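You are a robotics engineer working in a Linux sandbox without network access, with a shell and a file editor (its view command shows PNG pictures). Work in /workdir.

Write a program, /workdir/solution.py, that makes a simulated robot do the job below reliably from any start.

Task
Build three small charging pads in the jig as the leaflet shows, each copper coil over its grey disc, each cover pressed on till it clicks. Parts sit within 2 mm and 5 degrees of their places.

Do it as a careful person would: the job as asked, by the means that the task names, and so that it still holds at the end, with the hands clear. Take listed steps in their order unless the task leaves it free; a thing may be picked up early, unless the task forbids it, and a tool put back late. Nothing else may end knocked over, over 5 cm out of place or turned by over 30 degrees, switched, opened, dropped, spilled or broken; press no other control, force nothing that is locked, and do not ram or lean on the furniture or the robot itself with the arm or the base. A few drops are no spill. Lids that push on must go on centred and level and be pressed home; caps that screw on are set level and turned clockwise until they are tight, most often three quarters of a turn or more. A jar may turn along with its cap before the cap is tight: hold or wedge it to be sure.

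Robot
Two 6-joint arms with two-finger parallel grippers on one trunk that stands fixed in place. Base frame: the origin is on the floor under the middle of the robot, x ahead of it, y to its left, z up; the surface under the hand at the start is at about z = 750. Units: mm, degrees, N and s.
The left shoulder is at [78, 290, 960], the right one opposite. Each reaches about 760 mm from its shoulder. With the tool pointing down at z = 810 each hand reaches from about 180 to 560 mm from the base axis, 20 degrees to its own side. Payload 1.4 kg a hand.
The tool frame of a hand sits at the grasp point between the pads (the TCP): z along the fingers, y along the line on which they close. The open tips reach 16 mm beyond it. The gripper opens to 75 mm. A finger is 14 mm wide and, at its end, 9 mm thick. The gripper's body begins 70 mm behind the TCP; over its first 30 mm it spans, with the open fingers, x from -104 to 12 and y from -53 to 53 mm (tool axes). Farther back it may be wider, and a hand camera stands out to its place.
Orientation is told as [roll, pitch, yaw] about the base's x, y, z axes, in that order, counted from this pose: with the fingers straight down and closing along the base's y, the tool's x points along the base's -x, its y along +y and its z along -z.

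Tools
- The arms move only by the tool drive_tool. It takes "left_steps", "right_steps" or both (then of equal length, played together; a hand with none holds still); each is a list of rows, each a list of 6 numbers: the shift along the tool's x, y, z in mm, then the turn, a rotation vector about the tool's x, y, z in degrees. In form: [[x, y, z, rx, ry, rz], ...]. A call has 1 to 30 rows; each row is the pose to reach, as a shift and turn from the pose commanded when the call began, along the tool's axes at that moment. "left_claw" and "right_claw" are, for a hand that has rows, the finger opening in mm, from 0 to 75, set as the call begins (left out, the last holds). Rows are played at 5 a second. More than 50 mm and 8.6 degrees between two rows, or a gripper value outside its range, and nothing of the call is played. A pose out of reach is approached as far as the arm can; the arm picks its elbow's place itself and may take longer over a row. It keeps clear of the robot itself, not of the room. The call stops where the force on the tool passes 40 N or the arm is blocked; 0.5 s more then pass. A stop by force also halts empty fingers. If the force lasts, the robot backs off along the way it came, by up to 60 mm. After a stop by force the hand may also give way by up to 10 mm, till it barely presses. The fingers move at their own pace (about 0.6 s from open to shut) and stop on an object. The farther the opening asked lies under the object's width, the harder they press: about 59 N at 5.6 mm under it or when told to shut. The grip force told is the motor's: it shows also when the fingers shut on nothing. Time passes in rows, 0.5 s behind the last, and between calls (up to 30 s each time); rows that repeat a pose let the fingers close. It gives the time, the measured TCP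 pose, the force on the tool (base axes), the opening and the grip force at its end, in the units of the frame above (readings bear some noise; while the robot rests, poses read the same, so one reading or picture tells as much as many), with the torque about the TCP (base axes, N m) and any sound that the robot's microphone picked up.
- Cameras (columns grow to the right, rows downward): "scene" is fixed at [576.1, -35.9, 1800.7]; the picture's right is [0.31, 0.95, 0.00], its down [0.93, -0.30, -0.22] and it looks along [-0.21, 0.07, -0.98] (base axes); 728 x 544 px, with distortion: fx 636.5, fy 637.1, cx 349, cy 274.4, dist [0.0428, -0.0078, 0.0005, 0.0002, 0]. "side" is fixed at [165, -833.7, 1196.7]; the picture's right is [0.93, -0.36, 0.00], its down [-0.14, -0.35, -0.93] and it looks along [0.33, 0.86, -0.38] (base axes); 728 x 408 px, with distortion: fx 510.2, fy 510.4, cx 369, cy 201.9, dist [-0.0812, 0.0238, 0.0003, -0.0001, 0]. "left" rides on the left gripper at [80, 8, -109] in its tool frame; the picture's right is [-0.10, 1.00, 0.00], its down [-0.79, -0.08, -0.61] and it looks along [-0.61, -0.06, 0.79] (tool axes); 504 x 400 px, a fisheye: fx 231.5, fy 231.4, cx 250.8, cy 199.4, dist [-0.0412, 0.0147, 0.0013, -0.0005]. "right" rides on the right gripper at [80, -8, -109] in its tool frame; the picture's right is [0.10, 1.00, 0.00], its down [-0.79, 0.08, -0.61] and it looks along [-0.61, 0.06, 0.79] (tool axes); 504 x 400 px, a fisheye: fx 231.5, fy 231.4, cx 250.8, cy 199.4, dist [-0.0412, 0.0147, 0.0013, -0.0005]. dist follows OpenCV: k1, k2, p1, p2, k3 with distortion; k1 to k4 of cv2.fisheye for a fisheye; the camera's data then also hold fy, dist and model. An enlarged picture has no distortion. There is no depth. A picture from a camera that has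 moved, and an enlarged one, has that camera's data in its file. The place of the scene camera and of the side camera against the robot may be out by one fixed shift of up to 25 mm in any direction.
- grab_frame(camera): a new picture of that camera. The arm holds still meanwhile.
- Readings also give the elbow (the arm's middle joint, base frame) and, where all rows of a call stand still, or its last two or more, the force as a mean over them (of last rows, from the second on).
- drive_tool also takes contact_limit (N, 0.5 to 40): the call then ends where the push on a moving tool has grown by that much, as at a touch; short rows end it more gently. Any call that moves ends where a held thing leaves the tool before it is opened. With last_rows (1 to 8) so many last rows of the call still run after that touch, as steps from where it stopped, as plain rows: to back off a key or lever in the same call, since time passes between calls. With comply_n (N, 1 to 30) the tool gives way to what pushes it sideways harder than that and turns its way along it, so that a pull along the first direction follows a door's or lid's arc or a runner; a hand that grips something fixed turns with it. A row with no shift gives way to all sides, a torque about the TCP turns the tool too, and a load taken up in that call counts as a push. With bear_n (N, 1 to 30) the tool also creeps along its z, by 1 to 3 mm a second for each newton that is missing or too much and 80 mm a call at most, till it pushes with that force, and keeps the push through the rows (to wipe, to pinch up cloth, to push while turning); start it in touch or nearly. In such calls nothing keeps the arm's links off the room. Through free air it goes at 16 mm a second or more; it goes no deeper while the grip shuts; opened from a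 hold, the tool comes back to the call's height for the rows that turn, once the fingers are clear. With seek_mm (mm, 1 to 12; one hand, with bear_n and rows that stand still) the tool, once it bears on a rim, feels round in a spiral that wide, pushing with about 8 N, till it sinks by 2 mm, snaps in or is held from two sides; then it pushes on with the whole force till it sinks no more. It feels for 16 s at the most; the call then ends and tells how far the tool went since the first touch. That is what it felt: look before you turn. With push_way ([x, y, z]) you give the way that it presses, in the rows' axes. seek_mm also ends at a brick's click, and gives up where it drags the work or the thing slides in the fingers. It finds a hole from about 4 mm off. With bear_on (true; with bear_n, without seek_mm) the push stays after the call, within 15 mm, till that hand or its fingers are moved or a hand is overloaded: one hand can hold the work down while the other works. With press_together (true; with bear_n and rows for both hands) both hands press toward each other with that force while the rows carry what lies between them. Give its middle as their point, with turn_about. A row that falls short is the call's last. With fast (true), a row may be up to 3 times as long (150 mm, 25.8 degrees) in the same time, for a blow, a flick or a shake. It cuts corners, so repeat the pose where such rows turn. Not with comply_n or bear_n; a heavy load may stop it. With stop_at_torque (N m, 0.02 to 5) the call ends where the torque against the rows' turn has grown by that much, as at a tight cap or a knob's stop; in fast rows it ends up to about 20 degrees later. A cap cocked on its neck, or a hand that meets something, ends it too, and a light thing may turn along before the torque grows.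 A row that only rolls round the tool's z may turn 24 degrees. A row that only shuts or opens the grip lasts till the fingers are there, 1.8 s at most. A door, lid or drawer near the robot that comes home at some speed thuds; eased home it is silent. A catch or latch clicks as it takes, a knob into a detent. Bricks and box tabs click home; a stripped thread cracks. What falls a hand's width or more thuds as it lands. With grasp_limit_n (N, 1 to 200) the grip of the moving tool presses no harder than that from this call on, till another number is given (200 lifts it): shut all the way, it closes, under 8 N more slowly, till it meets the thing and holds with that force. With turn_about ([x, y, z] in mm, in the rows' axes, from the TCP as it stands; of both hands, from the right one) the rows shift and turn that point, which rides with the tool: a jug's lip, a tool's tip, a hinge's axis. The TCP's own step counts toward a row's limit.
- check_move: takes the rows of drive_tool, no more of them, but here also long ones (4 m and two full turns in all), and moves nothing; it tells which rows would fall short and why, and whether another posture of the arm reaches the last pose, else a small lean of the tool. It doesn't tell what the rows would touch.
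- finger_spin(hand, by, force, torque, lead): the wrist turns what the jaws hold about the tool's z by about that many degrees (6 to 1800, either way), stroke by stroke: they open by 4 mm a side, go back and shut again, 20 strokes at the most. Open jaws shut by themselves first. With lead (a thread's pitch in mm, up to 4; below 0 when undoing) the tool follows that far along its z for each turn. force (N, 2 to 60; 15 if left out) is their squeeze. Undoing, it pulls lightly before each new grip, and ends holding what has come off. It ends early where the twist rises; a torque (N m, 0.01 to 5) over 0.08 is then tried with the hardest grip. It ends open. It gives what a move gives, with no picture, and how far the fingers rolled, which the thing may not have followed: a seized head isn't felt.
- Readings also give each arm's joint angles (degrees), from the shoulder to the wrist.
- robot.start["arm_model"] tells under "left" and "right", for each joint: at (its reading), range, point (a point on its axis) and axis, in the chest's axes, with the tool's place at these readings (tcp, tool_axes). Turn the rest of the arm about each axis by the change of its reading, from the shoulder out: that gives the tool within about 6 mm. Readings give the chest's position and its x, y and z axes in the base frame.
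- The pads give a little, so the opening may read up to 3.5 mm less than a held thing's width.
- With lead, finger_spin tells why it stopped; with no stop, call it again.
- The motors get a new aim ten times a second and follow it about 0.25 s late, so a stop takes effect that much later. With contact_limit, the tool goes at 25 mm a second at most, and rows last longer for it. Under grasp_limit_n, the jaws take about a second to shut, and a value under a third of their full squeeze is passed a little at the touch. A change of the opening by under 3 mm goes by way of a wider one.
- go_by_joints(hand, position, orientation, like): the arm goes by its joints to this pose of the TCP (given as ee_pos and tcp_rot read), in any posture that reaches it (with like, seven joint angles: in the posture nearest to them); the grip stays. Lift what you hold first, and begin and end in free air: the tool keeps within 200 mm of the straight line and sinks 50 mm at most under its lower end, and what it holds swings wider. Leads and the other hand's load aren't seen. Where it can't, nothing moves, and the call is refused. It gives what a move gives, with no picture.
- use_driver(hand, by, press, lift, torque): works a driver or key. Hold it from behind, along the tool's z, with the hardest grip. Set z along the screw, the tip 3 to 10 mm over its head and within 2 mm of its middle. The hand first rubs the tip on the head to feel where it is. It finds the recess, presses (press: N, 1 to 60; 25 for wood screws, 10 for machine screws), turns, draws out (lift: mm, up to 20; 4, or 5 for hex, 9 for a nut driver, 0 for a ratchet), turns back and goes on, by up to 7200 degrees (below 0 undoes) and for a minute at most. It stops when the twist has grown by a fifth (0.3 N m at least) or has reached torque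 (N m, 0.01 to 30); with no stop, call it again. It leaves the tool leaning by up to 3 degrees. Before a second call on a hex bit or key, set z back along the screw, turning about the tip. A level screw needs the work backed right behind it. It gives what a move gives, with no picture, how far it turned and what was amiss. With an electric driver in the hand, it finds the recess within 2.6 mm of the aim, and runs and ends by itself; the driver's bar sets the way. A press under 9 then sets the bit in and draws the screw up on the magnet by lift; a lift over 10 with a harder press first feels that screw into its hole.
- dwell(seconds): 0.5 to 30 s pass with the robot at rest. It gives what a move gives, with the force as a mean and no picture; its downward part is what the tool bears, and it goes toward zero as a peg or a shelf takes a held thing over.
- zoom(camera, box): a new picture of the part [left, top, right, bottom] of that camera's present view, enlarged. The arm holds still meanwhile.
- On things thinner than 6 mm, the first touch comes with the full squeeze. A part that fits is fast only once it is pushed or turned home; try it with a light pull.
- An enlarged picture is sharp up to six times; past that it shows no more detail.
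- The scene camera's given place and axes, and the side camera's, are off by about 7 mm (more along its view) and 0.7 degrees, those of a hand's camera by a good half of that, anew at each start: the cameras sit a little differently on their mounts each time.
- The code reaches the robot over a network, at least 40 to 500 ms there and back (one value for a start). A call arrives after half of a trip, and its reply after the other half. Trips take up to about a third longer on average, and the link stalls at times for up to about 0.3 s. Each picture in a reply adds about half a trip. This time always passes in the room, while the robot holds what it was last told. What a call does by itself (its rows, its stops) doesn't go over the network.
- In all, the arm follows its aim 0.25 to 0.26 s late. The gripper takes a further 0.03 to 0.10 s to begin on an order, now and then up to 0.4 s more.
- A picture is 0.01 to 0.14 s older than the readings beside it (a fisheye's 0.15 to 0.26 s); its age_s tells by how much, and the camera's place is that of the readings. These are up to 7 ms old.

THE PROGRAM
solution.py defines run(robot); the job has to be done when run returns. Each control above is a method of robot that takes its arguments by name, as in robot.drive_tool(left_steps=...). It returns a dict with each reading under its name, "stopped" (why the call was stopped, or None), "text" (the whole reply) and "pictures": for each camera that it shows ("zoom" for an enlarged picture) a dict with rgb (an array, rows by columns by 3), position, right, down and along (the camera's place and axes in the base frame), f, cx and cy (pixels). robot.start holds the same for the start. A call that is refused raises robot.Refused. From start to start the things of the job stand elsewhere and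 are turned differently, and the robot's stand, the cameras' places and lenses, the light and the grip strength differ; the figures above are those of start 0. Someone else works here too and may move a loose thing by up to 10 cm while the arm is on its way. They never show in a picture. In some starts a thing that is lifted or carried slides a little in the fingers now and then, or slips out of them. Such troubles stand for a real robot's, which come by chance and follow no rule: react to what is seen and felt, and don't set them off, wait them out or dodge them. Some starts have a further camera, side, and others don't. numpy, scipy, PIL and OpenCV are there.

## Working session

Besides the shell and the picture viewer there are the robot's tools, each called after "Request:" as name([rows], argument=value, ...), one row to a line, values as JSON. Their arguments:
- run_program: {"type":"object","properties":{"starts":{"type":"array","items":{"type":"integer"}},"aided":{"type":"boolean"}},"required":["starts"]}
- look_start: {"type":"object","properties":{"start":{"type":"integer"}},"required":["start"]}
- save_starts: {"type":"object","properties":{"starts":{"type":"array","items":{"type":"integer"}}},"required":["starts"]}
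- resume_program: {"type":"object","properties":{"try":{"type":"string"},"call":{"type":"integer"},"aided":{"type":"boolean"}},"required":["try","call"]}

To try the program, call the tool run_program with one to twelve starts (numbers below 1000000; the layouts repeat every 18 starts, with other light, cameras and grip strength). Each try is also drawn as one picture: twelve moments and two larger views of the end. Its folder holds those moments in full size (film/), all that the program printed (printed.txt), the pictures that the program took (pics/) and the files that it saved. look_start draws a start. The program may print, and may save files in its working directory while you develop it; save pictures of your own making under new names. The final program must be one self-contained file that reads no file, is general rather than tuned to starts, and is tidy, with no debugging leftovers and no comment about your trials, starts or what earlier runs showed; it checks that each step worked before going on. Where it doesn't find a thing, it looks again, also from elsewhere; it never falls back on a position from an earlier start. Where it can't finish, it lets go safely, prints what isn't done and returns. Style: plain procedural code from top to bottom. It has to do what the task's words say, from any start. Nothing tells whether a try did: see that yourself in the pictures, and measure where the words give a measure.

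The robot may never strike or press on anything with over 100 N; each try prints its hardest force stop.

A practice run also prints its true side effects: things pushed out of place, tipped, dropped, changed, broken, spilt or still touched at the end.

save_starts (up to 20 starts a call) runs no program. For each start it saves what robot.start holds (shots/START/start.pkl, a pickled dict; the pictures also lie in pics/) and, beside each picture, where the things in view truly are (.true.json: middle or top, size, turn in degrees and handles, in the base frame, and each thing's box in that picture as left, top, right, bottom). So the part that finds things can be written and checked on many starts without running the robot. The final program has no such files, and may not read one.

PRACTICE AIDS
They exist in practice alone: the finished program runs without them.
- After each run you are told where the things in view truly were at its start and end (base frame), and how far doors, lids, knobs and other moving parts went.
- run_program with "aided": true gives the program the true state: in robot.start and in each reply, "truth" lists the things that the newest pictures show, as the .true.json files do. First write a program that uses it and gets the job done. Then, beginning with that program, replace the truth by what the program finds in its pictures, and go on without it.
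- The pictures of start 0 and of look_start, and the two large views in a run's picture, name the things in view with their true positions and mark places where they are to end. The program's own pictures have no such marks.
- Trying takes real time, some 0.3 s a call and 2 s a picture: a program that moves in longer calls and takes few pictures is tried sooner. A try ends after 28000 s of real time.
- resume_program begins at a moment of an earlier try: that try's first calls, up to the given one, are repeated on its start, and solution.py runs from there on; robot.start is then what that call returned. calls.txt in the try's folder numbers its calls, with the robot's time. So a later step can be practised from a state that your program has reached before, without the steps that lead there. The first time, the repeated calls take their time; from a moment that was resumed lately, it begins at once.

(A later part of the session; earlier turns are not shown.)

```bash
cd /workdir; cat dev/p3_arm.py
```

```text
# ---------------------------------------------------------------- kinematics

LEAST_ELBOW = 27.0
DEAD_BAND = np.array([0.38, 1.35, 0.6, 0.55, 0.75, 0.8])
WOBBLE = 0.42
SHOULDER = np.eye(6)[1]


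def make_arm(start, name):
    spec = start['arm_model'][name]
    chest = pose(start['chest position'], np.array(start['chest axes']).T)
    joints = [k for k, (low, high) in enumerate(spec['range']) if high > low]
    axes = np.array(spec['axis'])[joints] @ chest[:3, :3].T
    limits = np.array(spec['range'])[joints].T + [[5], [-5]]
    limits[0, 2] = LEAST_ELBOW
    return dict(name=name, side=1 if name == 'left' else -1, joints=joints, zero=np.array(spec['at'])[joints],
                points=apply(chest, np.array(spec['point'])[joints]), axes=axes / np.linalg.norm(axes, axis=1)[:, None],
                tool=chest @ pose(spec['tcp'], turn(turn_vector(np.array(spec['tool_axes']).T))), limits=limits,
                rests={(k, sense): [] for k in range(6) for sense in (1, -1)}, sense=np.zeros(6),
                mount=inv(read_pose(start, name)) @ cam_pose(start['pictures'][name]),
                sights=[], holds=None, parked=False, ready=False)


def read_pose(reply, name):
    return pose(reply[name + '_ee_pos'], tool_axes(reply[name + '_tcp_rot']))


def forward(arm, q):
    """The tool's pose as the motors tell it at joint angles q, and its Jacobian."""
    T, points, axes = np.eye(4), np.empty((6, 3)), np.empty((6, 3))
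    for k, (point, axis, angle) in enumerate(zip(arm['points'], arm['axes'], q - arm['zero'])):
        points[k], axes[k] = T[:3, :3] @ point + T[:3, 3], T[:3, :3] @ axis
        R = turn(axis * angle)
        T = T @ pose(point - R @ point, R)
    T = T @ arm['tool']
    return T, np.r_[np.radians(np.cross(axes, T[:3, 3] - points)).T, axes.T]


def solve(arm, T, q, limited=True):
    """Joint angles near q that come closest to the tool pose T, keeping its orientation first."""
    low, high = arm['limits'] if limited else (-360, 360)
    weight = np.array([1, 1, 3, 15, 15, 15.0])
    q = np.clip(q, low, high)
    for _ in range(40):
        A, J = forward(arm, q)
        e, J = gap(A, T) * weight, J * weight[:, None]
        for _ in range(3):
            d = np.linalg.solve(J.T @ J + 1e-3 * np.eye(6), J.T @ e)
            stuck = ((q <= low) & (d < 0)) | ((q >= high) & (d > 0))
            if not stuck.any():
                break
            J[:, stuck] = 0
        before, q = q, np.clip(q + d * min(1, 20 / (np.abs(d).max() + 1e-9)), low, high)
        if np.abs(q - before).max() < 2e-3:
            break
    return q


# ---------------------------------------------------------------- where the hand truly is
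# Each look tells how far the hand lies from its reading. A Gaussian process over joint and base offsets
# carries these sights over to other postures.

def error_basis(arm, q):
    T, J = forward(arm, q)
    B = np.eye(6)
    B[:3, 3:] = np.radians(np.cross(np.eye(3), T[:3, 3] - (400, 0, RESTING))).T
    return np.c_[J, B]


def error_spread(apart, age):
    """Covariance of the twelve offsets between two looks, so many degrees and so many looks apart."""
    steady = np.array([4, 4, 4, 4, 4, 4, 20, 20, 8, 0.3, 0.3, 1.0])
    by_posture = np.array([0.3, 0.4, 0.4, 0.4, 0.4, 0.4, 1.5, 1.5, 1.5, 0.1, 0.1, 0.1])
    passing = np.array([0.2, 0.1, 0.1, 0.15, 0.25, 0.2, 0.6, 0.6, 0.6, 0.1, 0.1, 0.1])
    return (steady ** 2 + by_posture ** 2 * np.exp(-0.5 * (apart[..., None] / 30) ** 2)
            + passing ** 2 * np.exp(-age[..., None] / 3))


def learn_error(arm, T):
    """Takes in that the tool truly is at T now."""
    sights = arm['sights']
    sights.append((arm['q'], error_basis(arm, arm['q']), gap(forward(arm, arm['q'])[0], T)))
    if len(sights) > 60:
        Q = np.array([s[0] for s in sights])
        apart = np.linalg.norm(Q[:, None] - Q, axis=2) + np.tril(np.full((len(Q), len(Q)), 1e3))
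        del sights[apart[:-8].min(1).argmin()]
    Q, F, E = (np.array(column) for column in zip(*sights))
    n = np.arange(len(Q))
    spread = error_spread(np.linalg.norm(Q[:, None] - Q, axis=2), np.abs(n[:, None] - n))
    K = np.einsum('iak,ijk,jbk->iajb', F, spread, F, optimize=True).reshape(E.size, E.size)
    K += np.diag(np.tile([0.005, 0.005, 0.005, 0.002, 0.002, 0.002], len(Q)))
    arm['pulls'] = Q, np.einsum('iak,ia->ik', F, np.linalg.solve(K, E.ravel()).reshape(E.shape))


def arm_error(arm, q):
    if not arm['sights']:
        return np.zeros(6)
    Q, pulls = arm['pulls']
    spread = error_spread(np.linalg.norm(Q - q, axis=1), np.arange(len(Q))[::-1])
    return error_basis(arm, q) @ (spread * pulls).sum(0)


def hand_pose(arm, q=None):
    q = arm['q'] if q is None else q
    return nudged(forward(arm, q)[0], arm_error(arm, q))


def joints_for(arm, T, q):
    """Joint readings near q at which the tool truly is at T."""
    for _ in range(6):
        before, q = q, solve(arm, nudged(T, -arm_error(arm, q)), q)
        if np.abs(q - before).max() < 0.05:
            break
    return q


def posture(arm, T):
    """Joint readings with the elbow up for the true tool pose T, and how far they fall short of it."""
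    way = T[:2, 3] - arm['points'][0, :2]
    q = joints_for(arm, T, np.array([-np.degrees(np.arctan2(way[1], way[0])), 40, 80, 55, 90, 0]))
    e = gap(hand_pose(arm, q), T)
    return q, np.linalg.norm(e[:3]) + 5 * np.linalg.norm(e[3:])


# ---------------------------------------------------------------- moving

def take_readings(cell, reply):
    for arm in cell['arms']:
        name = arm['name']
        arm['q'] = solve(arm, read_pose(reply, name), np.array(reply[name + '_joint angles'])[arm['joints']], False)
        arm['width'] = reply[name + '_gripper_width']
        arm['force'] = np.array(reply[name + '_contact_force'])  #D
        if arm['holds'] and arm['width'] < arm['slip width']:
            print('NOTE slipped', arm['holds']['kind'], arm['width'], reply['time'], hand_pose(arm)[:3, 3])  #D
            arm['holds'].update(T=hand_pose(arm) @ arm['grip'], lost=True)
            arm['holds'] = None
    cell['snaps'] += any(line.startswith('heard') and 'snap' in line for line in reply.get('text', '').splitlines())
    cell['time'] = reply['time']  #D
    return reply


def jump(cell, arm, q):
    """Goes by the joints, which also makes the commanded pose known."""
    arm['aim'] = forward(arm, q + (lags(arm, q, 1) + lags(arm, q, -1)) / 2)[0]
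    like = np.zeros(7)
    like[arm['joints']] = q
    try:
        take_readings(cell, cell['robot'].go_by_joints(hand=arm['name'], position=arm['aim'][:3, 3].tolist(),
                                                       orientation=tool_angles(arm['aim']).tolist(), like=like.tolist()))
    except cell['robot'].Refused:
        print('NOTE jump refused')  #D
        arm['aim'] = forward(arm, arm['q'])[0]
    print('   jump miss', arm['q'] - q)  #D


def play(cell, arm, aims, claw=None, **options):
    """Commands the tool through the poses aims, in as many rows and calls as that takes."""
    path = [arm['aim']]
    for T in aims:
        start, d = path[-1], gap(path[-1], T)
        n = int(max(np.linalg.norm(d[:3]) / 48, np.linalg.norm(d[3:]) / 8.2)) + 1
        path += [nudged(start, d * k / n) for k in range(1, n + 1)]
    if claw is not None:
        options[arm['name'] + '_claw'] = float(np.clip(claw, 0, 75))
    for first in range(1, len(path), 30):
        rows = [gap(np.eye(4), inv(arm['aim']) @ T).tolist() for T in path[first:first + 30]]
        reply = take_readings(cell, cell['robot'].drive_tool(**{arm['name'] + '_steps': rows}, **options))
        arm['aim'] = path[first + len(rows) - 1]
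        pickle.dump(dict(name=arm['name'], aim=solve(arm, arm['aim'], arm['q'], False), q=arm['q'], J=forward(arm, arm['q'])[1], w=np.r_[arm['force'], reply[arm['name'] + '_torque']], opt=options, stopped=reply['stopped'], text=reply['text'], held=bool(arm['holds'])), open('moves.pkl', 'ab'))  #D
        [print('SOUND', line[:150]) for line in reply['text'].splitlines() if any(w in line.lower() for w in ('sound', 'click', 'hear', 'thud', 'out of reach'))]  #D
        if reply['stopped']:
            print('STOPPED', reply['stopped'])  #D
            jump(cell, arm, arm['q'])
            break
    return reply


def lags(arm, q, sense):
    """How far behind its aim each joint comes to rest near q when it runs in the direction sense."""
    out = sense * DEAD_BAND
    for k in range(6):
        if arm['rests'][k, sense]:
            Q, lag, trust = (np.array(column[::-1]) for column in zip(*arm['rests'][k, sense][-60:]))
            near, age = np.exp(-0.5 * ((Q - q)[:, :3] ** 2).sum(1) / 10 ** 2), np.arange(len(Q))
            weight = trust * (0.02 + near * (0.15 + 0.6 ** age))
            out[k] = (weight @ lag + 0.05 * out[k]) / (weight.sum() + 0.05)
    return out


def follow(cell, arm, path, claw=None, push=False):
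    """Leads the joints along a path of readings, aiming ahead of each by its lag.

    The wrist's aim wobbles inside its dead band, which keeps the robot's own pose solver from resting early.
    At the end the aim goes to the middle of the dead band, where nothing creeps, unless the hand is to push.
    """
    start = before = arm['q']
    ahead, behind = lags(arm, path[-1], 1), lags(arm, path[-1], -1)
    middle, band = (ahead + behind) / 2, (ahead - behind) / 2
    sense, aims = np.zeros(6), []
    for q in path:
        moves = np.abs(q - before) > 0.03
        sense, before = np.where(moves, np.sign(q - before), sense), np.where(moves, q, before)
        aims.append(q + middle + band * sense)
    rows = np.array([(start + middle + aims[0]) / 2] + aims + aims[-1:] * 3)
    rows[::-1, 5] += WOBBLE * ((-1.0) ** np.arange(len(rows)) * (sense[5] or 1) - sense[5])
    if not push:
        rows = np.vstack([rows, path[-1] + middle + np.r_[0.5 * (band * sense)[:5], -WOBBLE * (sense[5] or 1)], path[-1] + middle])
    stopped = play(cell, arm, [forward(arm, q)[0] for q in rows], claw)['stopped']
    arm['parked'], arm['sense'] = False, np.where(sense, sense, arm['sense'])
    for k in np.flatnonzero(sense * (not stopped and not push)):
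        stuck = abs(arm['q'][k] - start[k]) < min(0.08, 0.5 * abs(path[-1][k] - start[k]))
        lag = sense[k] * np.clip(sense[k] * (aims[-1][k] - arm['q'][k]) + 0.15 * stuck, 0, 2.5 * DEAD_BAND[k])
        arm['rests'][k, sense[k]].append((arm['q'], lag, 0.3 if len(path) > 6 else 1.0))
    print('   move %.1fs' % cell['time'], 'dq', path[-1] - start, 'miss', arm['q'] - path[-1], gap(forward(arm, path[-1])[0], forward(arm, arm['q'])[0])[:3]) if cell.get('loud') else 0  #D
    pickle.dump(dict(name=arm['name'], start=start, goal=path[-1], q=arm['q'], aim=aims[-1], sense=sense, n=len(path), push=push, last=path[-1] - ([start] + path)[-2]), open('follows.pkl', 'ab'))  #D
    return not stopped


def straight(arm, q, T, step):
    """Joint readings that take the tool from where it is at q to the true pose T in a line."""
    here = hand_pose(arm, q)
    d, path = gap(here, T), [q]
    n = int(max(np.linalg.norm(d[:3]) / step, np.linalg.norm(d[3:]) * 4 / step)) + 1
    for k in range(1, n + 1):
        path.append(joints_for(arm, nudged(here, d * k / n), path[-1]))
    return path[1:]


def move(cell, arm, T, claw=None, step=6.0, push=False):
    return follow(cell, arm, straight(arm, arm['q'], T, step), claw, push)


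def tip_gap(A, B):
    """Shift and turn of the fingertips from tool pose A to B: along the hand's heading, across it and up."""
    tip = pose((0, 0, 15))
    return (gap(A @ tip, B @ tip).reshape(2, 3) @ turn((0, 0, yaw_of(B)))).ravel()


def miss(arm, q, T, hover=0):
    """The way from joint angles q to the true pose T, or to the place hover above T on the shoulder's arc."""
    error = tip_gap(hand_pose(arm, q), T)
    if hover:
        arc = tip_gap(hand_pose(arm, q + SHOULDER), T) - error
        error[:2] -= error[2] * arc[:2] / arc[2]
        error[2] += hover
    return error


def adjust(cell, arm, T, tolerance, hover=0, push=False):
    """A short move toward the true pose T by as few joints as will do, since each one lands a little off."""
    q, tolerance = arm['q'], np.array(tolerance)
    error = miss(arm, q, T, hover) / tolerance
    J = np.array([error - miss(arm, q + d, T, hover) / tolerance for d in np.eye(6)]).T
    options = []
    for used in itertools.product((0, 1), repeat=6):
        d = np.linalg.solve((J * used).T @ (J * used) + 0.01 * np.eye(6), (J * used).T @ error)
        d = np.clip(q + d, *(arm['limits'] + [[-3], [3]])) - q
        scatter = np.where(d * arm['sense'] > 0, 0.08, 0.14) * used
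        options.append((((error - J @ d) ** 2).sum() + ((J * scatter) ** 2).sum() + 100 * (not any(used)), d))
    d = min(options, key=lambda o: o[0])[1]
    n = int(np.linalg.norm(J[:3] @ d * tolerance[:3]) / 3) + 1
    return follow(cell, arm, [q + d * k / n for k in range(1, n + 1)], push=push)


def swing(cell, arm, rise, push=False):
    """Raises or lowers the hand by the shoulder alone, whose arc no lag of any joint can bend."""
    q, n = arm['q'], int(abs(rise) / 2.5) + 1
    d = SHOULDER * rise / (forward(arm, q)[1][2] @ SHOULDER)
    return follow(cell, arm, [q + d * k / n for k in range(1, n + 1)], push=push)


def travel(cell, arm, T, claw=None):
    """Rises clear of the things on the table and swings over to the true pose T."""
    here, goal = hand_pose(arm), posture(arm, T)[0]
    low = max(here[2, 3], min(T[2, 3], RESTING + 60))
    path = [arm['q']] + straight(arm, arm['q'], raised(here, low - here[2, 3]), 12)
    start = path[-1]
    d = gap(hand_pose(arm, start), T)
    n = int(max(np.linalg.norm(d[:3]) / 35, np.linalg.norm(d[3:]) / 7)) + 2
    for t in np.sin(np.arange(1, n + 1) / n * np.pi / 2):
        q = start + (goal - start) * t
        A = hand_pose(arm, q)
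        path.append(joints_for(arm, raised(A, low + (T[2, 3] - low) * t - A[2, 3]), q))
    return follow(cell, arm, path[1:], claw)


def set_claw(cell, arm, width, **options):
    return play(cell, arm, [arm['aim']] * 2, width, **options)


def rest_pose(arm):
    return pose((260, 450 * arm['side'], 960), POINTING_DOWN)


def park(cell, arm):
    if not arm['parked']:
        travel(cell, arm, raised(hand_pose(arm), max(0, RESTING + 90 - hand_pose(arm)[2, 3])))
        travel(cell, arm, rest_pose(arm))
        arm['parked'] = True


# ---------------------------------------------------------------- looking with a hand

WIDE_VIEW, FINGER_VIEW = [110, 10, 390, 290], [172, 110, 332, 270]


def snap(cell, arm, box):
    return dict(cell['robot'].zoom(camera=arm['name'], box=box)['pictures']['zoom'])


def fingers(arm, models, T):
    return [dict(model=models[s], T=T @ pose((0, s * (arm['width'] / 2 + 0.17), 0)), sigma=np.zeros(6)) for s in (1, -1)]


def calibrate_mount(cell, arm):
    """Finds where the hand's camera sits from the outlines of the fingers at two openings."""
    bodies = []
    for width in (35, 75):
        set_claw(cell, arm, width)
        pic = snap(cell, arm, FINGER_VIEW)
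        bodies += [dict(b, pics=[pic]) for b in fingers(arm, FINGER_OUTLINES, np.eye(4))]
    fits = [fit(None, nudged(arm['mount'], np.r_[shift, 0, 0, 0]), (5, 5, 5, 0.3, 0.3, 0.3), bodies, (16, 10, 6, 4, 2, 1))
            for shift in ((0, 0, 0), (3, 3, 0), (-3, -3, 0))]
    mount, bodies = max(fits, key=lambda f: overall_match(f[1]))
    print('mount', arm['name'], gap(arm['mount'], mount), np.array([overall_match(f[1]) for f in fits]))  #D
    [DBG(cell, 'mount', b['pics'], mount, [c for c in bodies if c['pics'][0] is b['pics'][0]]) for b in bodies[::2]]  #D
    if overall_match(bodies) > 0.35:
        arm['mount'] = mount
    return overall_match(bodies) > 0.35


def hand_bulk(arm, T):
    return fingers(arm, FINGER_BULKS, T) + [dict(model=PALM, T=T, sigma=np.zeros(6))]


def see_grip(arm, pics):
    """Finds how the part sits in the fingers now, searching wider where it has slid or turned."""
    part, before = arm['holds'], arm['grip']

    def between_pads(T):
        return np.linalg.norm(gap(before, T)[:3]) < 10 and abs(gap(before, T)[1]) < 3

    body = dict(model=part['model'], T=before, sigma=np.array([2, 1, 2, 3, 4, 3.0]))
    bulk = hand_bulk(arm, np.eye(4))
    fits = refit(pics, arm['mount'], body, bulk, allowed=between_pads)
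    if not fits or fits[0]['match'] < 0.9 * arm['grip match']:
        turns = [(0, a, 0) for a in range(-32, 33, 8)]
        if part['kind'] == 'cover':
            square_up = np.degrees(np.cross(before[:3, 1], (0, np.sign(before[1, 1]), 0)))
            turns += [square_up * (a, 0, b) for a in (0, 0.5, 1) for b in (0, 0.5, 1)]
        starts = [nudged(before, np.r_[0, 0, 0, d]) for d in turns]
        fits = refit(pics, arm['mount'], body, bulk, starts, 8, between_pads, level=arm['mount'][:3, 2])
    part['match'] = fits[0]['match'] if fits else 0
    d = gap(before, fits[0]['T']) if fits else np.full(6, 99.)  #D
    print('  NOTE grip changed', d, '%.2f %.2f' % (part['match'], arm['grip match'])) if np.abs(d[:3]).max() > 2 or np.abs(d[3:]).max() > 3 else 0  #D
    if part['match'] > 0.3:
        arm['grip'], arm['grip match'] = fits[0]['T'], max(part['match'], 0.97 * min(arm['grip match'], 0.6))


def look(cell, arm, degrees=0, loose=None, close=True):
    """Matches the map to the hand's pictures and updates the hand's true pose, the map and the grip.

    degrees is how far the view may be from the expected one; loose is a body and how far it may have moved.
    """
    pics = [snap(cell, arm, box) for box in [WIDE_VIEW] + [FINGER_VIEW] * bool(close or arm['holds'])]
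    t0 = time.process_time()  #D
    hand, held = hand_pose(arm), arm['holds']
    if held:
        see_grip(arm, pics)
    things = [b for b in cell['bodies'] if not b.get('lost') and b is not held
              and np.linalg.norm(b['T'][:2, 3] - hand[:2, 3]) < (400 if 'slots' in b else 230)]
    world = [dict(b, sigma=np.array(loose[1]) if loose and b is loose[0] else b['sigma']) for b in things]

    def scene_from(C):
        T = C @ inv(arm['mount'])
        riding = hand_bulk(arm, T) + ([dict(model=held['model'], T=T @ arm['grip'], sigma=np.zeros(6))] if held else [])
        return world + [dict(b, held=True) for b in riding]

    expected, fits = hand @ arm['mount'], []
    for reach in (degrees, 2 * degrees + 3):
        cameras = likely_cameras(pics[0], expected, scene_from(expected), reach) if reach else []
        spread = np.repeat([3 + 1.5 * reach, 0.8 + 0.3 * reach], 3)
        for C in cameras + [expected] * (not fits):
            fits.append(fit(pics[:1], C, spread, scene_from(C), (8, 5, 3, 1.5, 1) if reach else (6, 3, 1.5, 1)))
        C, bodies = max(fits, key=lambda f: overall_match(f[1]))
        if overall_match(bodies) > 0.5:
            break
    good = overall_match(bodies) > 0.33 and (len(arm['sights']) < 3 or np.linalg.norm(gap(expected, C)[:3]) < 20)
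    if good and len(pics) > 1:
        C, bodies = fit(pics, C, spread, scene_from(C), (5, 3, 2, 1.5, 1), bodies)
    print('  look %d %s %.2f' % (cell.get('n', 0), arm['name'][0], overall_match(bodies)), np.array([overall_match(f[1]) for f in fits]) if len(fits) > 1 else '', 'off', gap(hand, C @ inv(arm['mount'])), ' '.join('%s:%.2f/%d' % (b.get('kind', 'held')[:2], b['match'], b['seen']) for b in bodies if b['seen'] > 15), 'cpu %.1f' % (time.process_time() - t0))  #D
    DBG(cell, '%.2f' % overall_match(bodies), pics, C, bodies)  #D
    arm['view'] = pics, C if good else expected
    if not good:
        return False
    learn_error(arm, C @ inv(arm['mount']))
    for thing, b in zip(things, bodies):
        thing['seen'], thing['match'] = b['seen'], b['match']
        if b['match'] > 0.3:
            least = (0.3, 0.3, 0.3, 0.3, 0.3, 0.05 if 'slots' in thing else 0.3)
            thing['T'], thing['sigma'] = b['T'], np.where(thing['sigma'] > 0, np.maximum(b['left'], least), 0)
    return True


def apart_from_others(cell, part):
    """A test of whether a pose is clear of the other parts that could be taken for this one."""
    others = [b['T'][:2, 3] for b in cell['bodies']
              if b is not part and not b.get('lost') and (b['kind'] == part['kind'] or b.get('stocked'))]
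    return lambda T: np.linalg.norm(T[:2, 3] - np.reshape(others, (-1, 2)), axis=1).min(initial=99) > 14


def inspect(cell, arm, part, reach, starts=None):
    """Looks how a part lies that may be tilted and up to reach from where it is taken to be, or from the starts."""
    part['lost'] = True
    look(cell, arm, 2)
    pics, C = arm['view']
    body = dict(part, sigma=np.array(STRAY_SIGMA if starts else (2, 2, 2, 4, 4, 2.0)))
    fits = refit(pics, C, body, hand_bulk(arm, C @ inv(arm['mount'])), starts or tilted(part['T'], [10]), reach,
                 apart_from_others(cell, part), 10 if starts else 5)
    print('  inspect', np.array([b['score'] for b in fits]), gap(part['T'], fits[0]['T']) if fits else '')  #D
    DBG(cell, 'inspect', pics, C, fits[:1])  #D
    if fits and fits[0]['score'] > (0.35 if starts else 0.3):
        part.update(T=fits[0]['T'], sigma=np.array([1, 1, 1, 2, 2, 1.0]), lost=False)
    return not part['lost']


def DBG(cell, text, pics, C, bodies):  #D
    n = cell['n'] = cell.get('n', 0) + 1  #D
    keep = [{k: (b[k] if k != 'model' else next((name for name, m in MODELS.items() if m is b[k]), None)) for k in ('model', 'T', 'sigma', 'held', 'match', 'seen') if k in b} for b in bodies]  #D
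    views = [dict(pic={k: v for k, v in pic.items() if isinstance(k, str) and k not in ('slopes', 'rgb')}, jpg=cv2.imencode('.png', pic['rgb'])[1], marks=[(outline(pic, C, b, bodies)[1].astype(np.float32), bool(b.get('held'))) for b in bodies]) for pic in pics]  #D
    pickle.dump(dict(views=views, C=C, bodies=keep, text=text), open('look%03d.pkl' % (n - 1), 'wb'))  #D


def wake(cell, arm):
    """Parks the other arm and, the first time, finds out where this one's hand and camera truly are."""
    for other in cell['arms']:
        if other is not arm:
            park(cell, other)
    jig = cell['jig']['T']
    for x, y, z in ((70, 80, 130), (30, 100, 150), (100, 40, 140)):
        if not arm['ready']:
            travel(cell, arm, pose(apply(jig, (x, y * arm['side'], z)), POINTING_DOWN))
            arm['ready'] = calibrate_mount(cell, arm) and look(cell, arm, 14, close=False)
    return arm['ready']
```

```bash
cd /workdir; cat dev/p1_geo.py; cat dev/build.sh dev/lg.sh dev/ed.py
```

```text
"""Builds three charging pads in the jig: shells, ferrite discs, coils, circuit boards, then covers.

The scene camera gives a map of the table. The hand cameras match edge models of the things against their
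pictures, which tells where the hand truly is and how a part sits in it. Units are mm, degrees and N.
"""
import itertools
import pickle, time  #D

import cv2
import numpy as np

np.set_printoptions(precision=2, suppress=True, linewidth=220)  #D
say = print  #D
def print(*a): say(*a, file=open('log.txt', 'a'))  #D
# ---------------------------------------------------------------- poses

UP = np.array([0.0, 0.0, 1.0])
POINTING_DOWN = np.diag([-1.0, 1.0, -1.0])


def pose(p=(0, 0, 0), R=None):
    T = np.eye(4)
    T[:3, 3] = p
    if R is not None:
        T[:3, :3] = R
    return T


def turn(v):
    """Rotation matrix of a rotation vector in degrees."""
    return cv2.Rodrigues(np.radians(np.asarray(v, float)))[0]


def turn_vector(R):
    return np.degrees(cv2.Rodrigues(np.ascontiguousarray(R))[0].ravel())


def flat(x, y, z, yaw=0):
    return pose((x, y, z), turn((0, 0, yaw)))


def inv(T):
    return pose(-T[:3, :3].T @ T[:3, 3], T[:3, :3].T)


def apply(T, P):
    return np.asarray(P, float) @ T[:3, :3].T + T[:3, 3]


def gap(A, B):
    """Shift and turn from pose A to pose B, in the axes both are given in."""
    return np.concatenate([B[:3, 3] - A[:3, 3], turn_vector(B[:3, :3] @ A[:3, :3].T)])


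def nudged(T, d):
    return pose(T[:3, 3] + d[:3], turn(d[3:]) @ T[:3, :3])


def raised(T, height):
    return pose(T[:3, 3] + height * UP, T[:3, :3])


def yaw_of(T):
    return np.degrees(np.arctan2(T[1, 0], T[0, 0]))


def tilt_of(T):
    return np.degrees(np.arccos(np.clip(T[2, 2], -1, 1)))


def tilted(T, tilts):
    """The pose T and copies of it tipped all round by each of the angles tilts."""
    ways = [(tilt, a) for tilt in tilts for a in np.radians(range(0, 360, 90 if tilt < 15 else 45))]
    return [T] + [nudged(T, tilt * np.array([0, 0, 0, np.cos(a), np.sin(a), 0])) for tilt, a in ways]


def tool_axes(angles):
    """The tool's axes for the robot's [roll, pitch, yaw]."""
    roll, pitch, yaw = angles
    return turn((0, 0, yaw)) @ turn((0, pitch, 0)) @ turn((roll, 0, 0)) @ POINTING_DOWN


def tool_angles(T):
    R = T[:3, :3] @ POINTING_DOWN
    return np.degrees([np.arctan2(R[2, 1], R[2, 2]), -np.arcsin(R[2, 0]), np.arctan2(R[1, 0], R[0, 0])])


# ---------------------------------------------------------------- edge models

ANY, DARK, LIGHT, REDDER = (0, 0, 0), (-1, -1, -1), (1, 1, 1), (1, 0, 0)


def ring(r, z, x=0.0, y=0.0, n=32):
    a = np.arange(n) * 2 * np.pi / n
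    return np.c_[x + r * np.cos(a), y + r * np.sin(a), np.full(n, z)]


def rounded(hx, hy, r, z, n=3):
    out = []
    for k, (sx, sy) in enumerate(((1, 1), (-1, 1), (-1, -1), (1, -1))):
        a = (k + np.arange(n + 1) / n) * np.pi / 2
        out.append(np.c_[sx * (hx - r) + r * np.cos(a), sy * (hy - r) + r * np.sin(a), np.full(n + 1, z)])
    return np.vstack(out)


def square(x0, x1, y0, y1, z):
    y0, y1 = sorted((y0, y1))
    return np.array([[x0, y0, z], [x1, y0, z], [x1, y1, z], [x0, y1, z]], float)


def solid(*rings, weight=1.0, tone=ANY, foot=True, holes=()):
    """A convex body through stacked rings of equally many corners, with upright holes (x, y, radius).

    tone is the colour it is expected to have over its background; foot tells whether its lowest edge shows.
    """
    V = np.array(rings)
    n = V.shape[1]
    side = np.cross(np.roll(V[1:], -1, 1) - V[:-1], V[1:] - np.roll(V[:-1], -1, 1))
    side /= np.linalg.norm(side, axis=2, keepdims=True)
    up = np.tile(UP, (1, n, 1))
    faces = np.concatenate([-up, side, up])
    around = np.concatenate([V, np.roll(V, -1, 1), faces[:-1], faces[1:]], 2)[0 if foot else 1:]
    upright = np.concatenate([V[:-1], V[1:], side, np.roll(side, 1, 1)], 2)
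    planes = np.r_[np.c_[side.reshape(-1, 3), (side * V[:-1]).sum(2).ravel()],
                   [[0, 0, -1, -V[0, 0, 2]], [0, 0, 1, V[-1, 0, 2]]]]
    mid = V.mean((0, 1))
    return dict(edges=np.r_[around.reshape(-1, 12), upright.reshape(-1, 12)], planes=planes, weight=weight,
                tone=tone, ball=np.r_[mid, np.linalg.norm(V - mid, axis=2).max()], holes=holes)


def bore(x, y, r, z):
    """The two rims of a hole through a plate of thickness z."""
    edges = []
    for height, face in ((0, -UP), (z, UP)):
        loop = ring(r, height, x, y, 20)
        inward = np.cross(UP, np.roll(loop, -1, 0) - loop)
        edges.append(np.c_[loop, np.roll(loop, -1, 0), inward / np.linalg.norm(inward[0]), np.tile(face, (20, 1))])
    return dict(edges=np.vstack(edges), weight=1.0, tone=ANY)


def plate(*rings, holes, **looks):
    return [solid(*rings, holes=holes, **looks)] + [bore(*hole, rings[-1][0, 2]) for hole in holes]


def block(x0, x1, y0, y1, z0, z1, **looks):
    return solid(square(x0, x1, y0, y1, z0), square(x0, x1, y0, y1, z1), **looks)


def post(r, z0, z1, chamfer, x, y, **looks):
    return solid(ring(r, z0, x, y, 16), ring(r, z1 - 1, x, y, 16), ring(r - chamfer, z1, x, y, 16), **looks)


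def mark(loop, tone=ANY):
    """An outline on a top face."""
    out = 0.001 * np.cross(np.roll(loop, -1, 0) - loop, UP)
    return dict(edges=np.c_[loop, np.roll(loop, -1, 0), out + UP, out - UP], weight=1.0, tone=tone)


def contour(points, outward):
    """A dark silhouette line of a finger as the hand's camera sees it."""
    P = np.array(points, float)
    facing, out = np.tile([0.6, 0, -0.8], (len(P) - 1, 1)), 0.001 * np.array(outward)
    return dict(edges=np.c_[P[:-1], P[1:], out + facing, out - facing], weight=1.0, tone=DARK)


def model(pieces, step=1.5, unseen=()):
    """Points along the pieces' edges, with direction, both face normals, weight and tone.

    unseen are boxes that the fingers must keep clear of but the pictures are not matched to.
    """
    E = np.vstack([p['edges'] for p in pieces])
    W = np.concatenate([np.full(len(p['edges']), p['weight']) for p in pieces])
    tone = np.vstack([np.tile(p['tone'], (len(p['edges']), 1)) for p in pieces])
    D = E[:, 3:6] - E[:, :3]
    L = np.linalg.norm(D, axis=1)
    n = np.maximum(1, np.round(L / step).astype(int))
    k = np.repeat(np.arange(len(E)), n)
    t = np.concatenate([(np.arange(i) + 0.5) / i for i in n])
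    solids = [p for p in pieces if 'planes' in p]
    return dict(P=E[k, :3] + t[:, None] * D[k], D=(D / L[:, None])[k], N1=E[k, 6:9], N2=E[k, 9:12],
                W=(W * np.minimum(1, L / step))[k], tone=tone[k],
                solids=solids, balls=np.array([p['ball'] for p in solids]).reshape(-1, 4),
                bulk=[p['planes'] for p in solids + [block(*box) for box in unseen]])


# ---------------------------------------------------------------- the things
# A part's frame lies in the middle of its underside, with x along a pad's length and the tab at -x.
# A tray's frame lies at the height on which its parts rest.

TABLE, RESTING = 750.0, 766.0
FLOOR, POST_X, PINS_X, PEGS_X = 3.9, 10.45, -24.55, 30.1
NESTS = (100, 0, -100)
ROUND = ('disc', 'coil')
FINGERTIP = np.array([[7.0, 0, 17.2], [-4.9, 0, 17.2]])


def wall(sides, chamfers):
    sides = np.array(sides, float)
    return solid(square(*sides, -9.9), square(*sides, 3.1), square(*sides + 1.35 * np.array(chamfers), 4.7))


def nest(y):
    pieces = [block(-35.6, 35.6, y - 20.7, y + 20.7, -9.9, 0), wall((39.35, 43.4, y - 22, y + 22), (1, 0, 0, 0))]
    for s in (1, -1):
        pieces.append(wall((-43.4, -39.35, y + 7 * s, y + 22 * s), (0, -1, 0, 0)))
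        pieces += [wall((x, x + 14, y + 28.45 * s, y + 32.4 * s), (0, 0, s, 0)) for x in (-36, 22)]
    return pieces


def peg(y):
    return [post(4.05, 0, 6.1, 1, PEGS_X, y, foot=False),
            solid(ring(10.95, -10.4, PEGS_X, y, 16), ring(10.95, 0, PEGS_X, y, 16), weight=0.4)]


def rack(rails):
    return model([mark(square(-140, 140, -52.6, 52.6, -10.9), REDDER)], 2,
                 [(-140, 140, -52.6, 52.6, -16, -11)] + [(*rail, -11, 0) for rail in rails])


def washer(profile, hole):
    return plate(*(ring(r, z, n=48) for r, z in profile), holes=[(0, 0, hole)])


def finger_bulk(s):
    rings = [square(x, 7.8, 0, s * t, z) for x, t, z in ((-52, 27, -66), (-24, 7.5, -10), (-5, 2.5, 16))]
    return [solid(rings[0], rings[1], weight=0), solid(rings[1], rings[2], weight=0)]


def finger_outline(s):
    return [contour([(7, 0, 16), (-4.9, 0, 15.6), (-24, 0, -10), (-31.8, 0, -25)], (0, -s, 0)),
            contour([(7, 0, 16), (7, 1.2 * s, 16)], (0.6, 0, 0.8)),
            contour([(7.8, 3.1 * s, 13), (7.8, 7.5 * s, -12), (7.8, 14.9 * s, -30)], (0, s, 0))]


MODELS = {
    'jig': model([mark(square(-55.5, 55.05, -154.35, 154.35, -9.9), REDDER)] + sum(map(nest, NESTS), []), 2,
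                 [(-55, 55, -154, 154, -18, -12)]),
    'peg board': model([mark(square(-64.8, 64.8, -224.85, 224.85, -10.4), REDDER)] + sum(map(peg, range(-190, 191, 76)), []), 2,
                       [(-65, 65, -225, 225, -16, -11)] + [(-54, -41, y - 12, y + 12, -11, 0) for y in NESTS]),
    'shell rack': rack([(x - 20, x + 20, y - 3.5, y + 3.5) for x in (-100, 0, 100) for y in (-22.5, 22.5)]),
    'cover rack': rack([(x + s - 3, x + s + 3, -47, 47) for x in (-100, 0, 100) for s in (-13, 13)]),
    'shell': model([solid(rounded(38.9, 28.05, 9, 0), rounded(38.9, 28.05, 9, 2.55), tone=DARK),
                    mark(rounded(36.5, 25.55, 6.75, 3), LIGHT), block(-50.85, -38.9, -4.95, 4.95, 0, 2.6, tone=DARK),
                    mark(square(-50.4, -42.9, 0.75, 3.1, 2.63), LIGHT), mark(square(-50.4, -42.9, -3.1, -0.75, 2.63), LIGHT),
                    post(4.35, FLOOR, 9.9, 0.95, POST_X, 0, tone=DARK), post(1.4, FLOOR, 9.35, 1, PINS_X, 14, tone=DARK),
                    post(2.4, FLOOR, 9.35, 1, PINS_X, -14, tone=DARK)]),
    'disc': model(washer([(21.93, 0), (22.57, 0.46), (22.57, 1.55), (21.93, 2.01)], 5.35)),
    'coil': model(washer([(19.62, 0), (20.03, 0.87), (19.62, 1.73)], 5.1) + [mark(ring(8.6, 1.76, n=24), LIGHT)]),
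    'board': model(plate(square(-8.35, 8.35, -21.95, 21.95, 0), square(-8.35, 8.35, -21.95, 21.95, 1.4),
                         holes=[(0, 14.05, 2), (0, -14.05, 3)])
                   + [block(-8.1, -3.9, -5.5, 5.5, 1.43, 4.3, tone=REDDER), block(-2, 6, 0, 8, 1.43, 2.8, tone=DARK)], 1),
    'cover': model([solid(rounded(39.1, 27.9, 8.8, 0), rounded(39.1, 27.9, 8.8, 8.4), rounded(38.85, 27.65, 8.55, 9.8)),
                    mark(rounded(34.05, 23, 4.85, 9.83), DARK)]),
}
FINGER_BULKS = {s: model(finger_bulk(s), 50) for s in (1, -1)}
PALM = model([block(-104, 12, -53, 53, -100, -65, weight=0)], 50)
FINGER_OUTLINES = {s: model(finger_outline(s), 1) for s in (1, -1)}

# What each fixture looks like, and the parts it is stocked with.
STOCK = [
    ('peg board', [('disc', flat(PEGS_X, y, 0)) for y in (190, 114, 38)]
     + [('coil', flat(PEGS_X, y, 0)) for y in (-190, -114, -38)] + [('board', flat(-47.4, y, 0)) for y in NESTS]),
    ('jig', []),
    ('cover rack', [('cover', flat(x, 0, 0, 90)) for x in (-100, 0, 100)]),
    ('shell rack', [('shell', flat(x, 0, 0, 90)) for x in (-100, 0, 100)]),
]


#!/bin/bash
cd /workdir/dev
if [ "$1" = final ]; then cat p1_geo.py p2_vis.py p3_arm.py p4_job.py | grep -v '  #D$' | python -c "
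import sys,re
s=re.sub(r'\n{4,}','\n\n\n',sys.stdin.read()); print(s.rstrip())" > ../solution.py
else cat p1_geo.py p2_vis.py p3_arm.py p4_job.py > ../solution.py; fi
cd .. && python -c "import solution" && wc -l solution.py
#!/bin/bash
# lg.sh RUN : short summary ; lg.sh RUN pattern n [width] : n lines from pattern
f=/workdir/runs/$1/log.txt; [ -f $f ] || f=$(ls -d /workdir/runs/$1*/ | head -1)log.txt
if [ -z "$2" ]; then awk '/look /{l=$2} /^==|down|placed|closed|grip vs|STOP|SOUND|press|FAIL|NOTE/{print l,$0}' $f; else grep -m1 -A$3 -- "$2" $f; fi | sed -E 's/ +/ /g; s/\[ /[/g; s/ \]/]/g; s/(\.[0-9])[0-9]+/\1/g' | cut -c1-${4:-120}
def sub(f,a,b):
    f='/workdir/dev/'+f; s=open(f).read(); assert s.count(a)>=1,(f,a); open(f,'w').write(s.replace(a,b))
def between(f,a,b,new):
    f='/workdir/dev/'+f; s=open(f).read(); i=s.index(a); j=s.index(b,i+1) if b else len(s); open(f,'w').write(s[:i]+new+s[j:])
```

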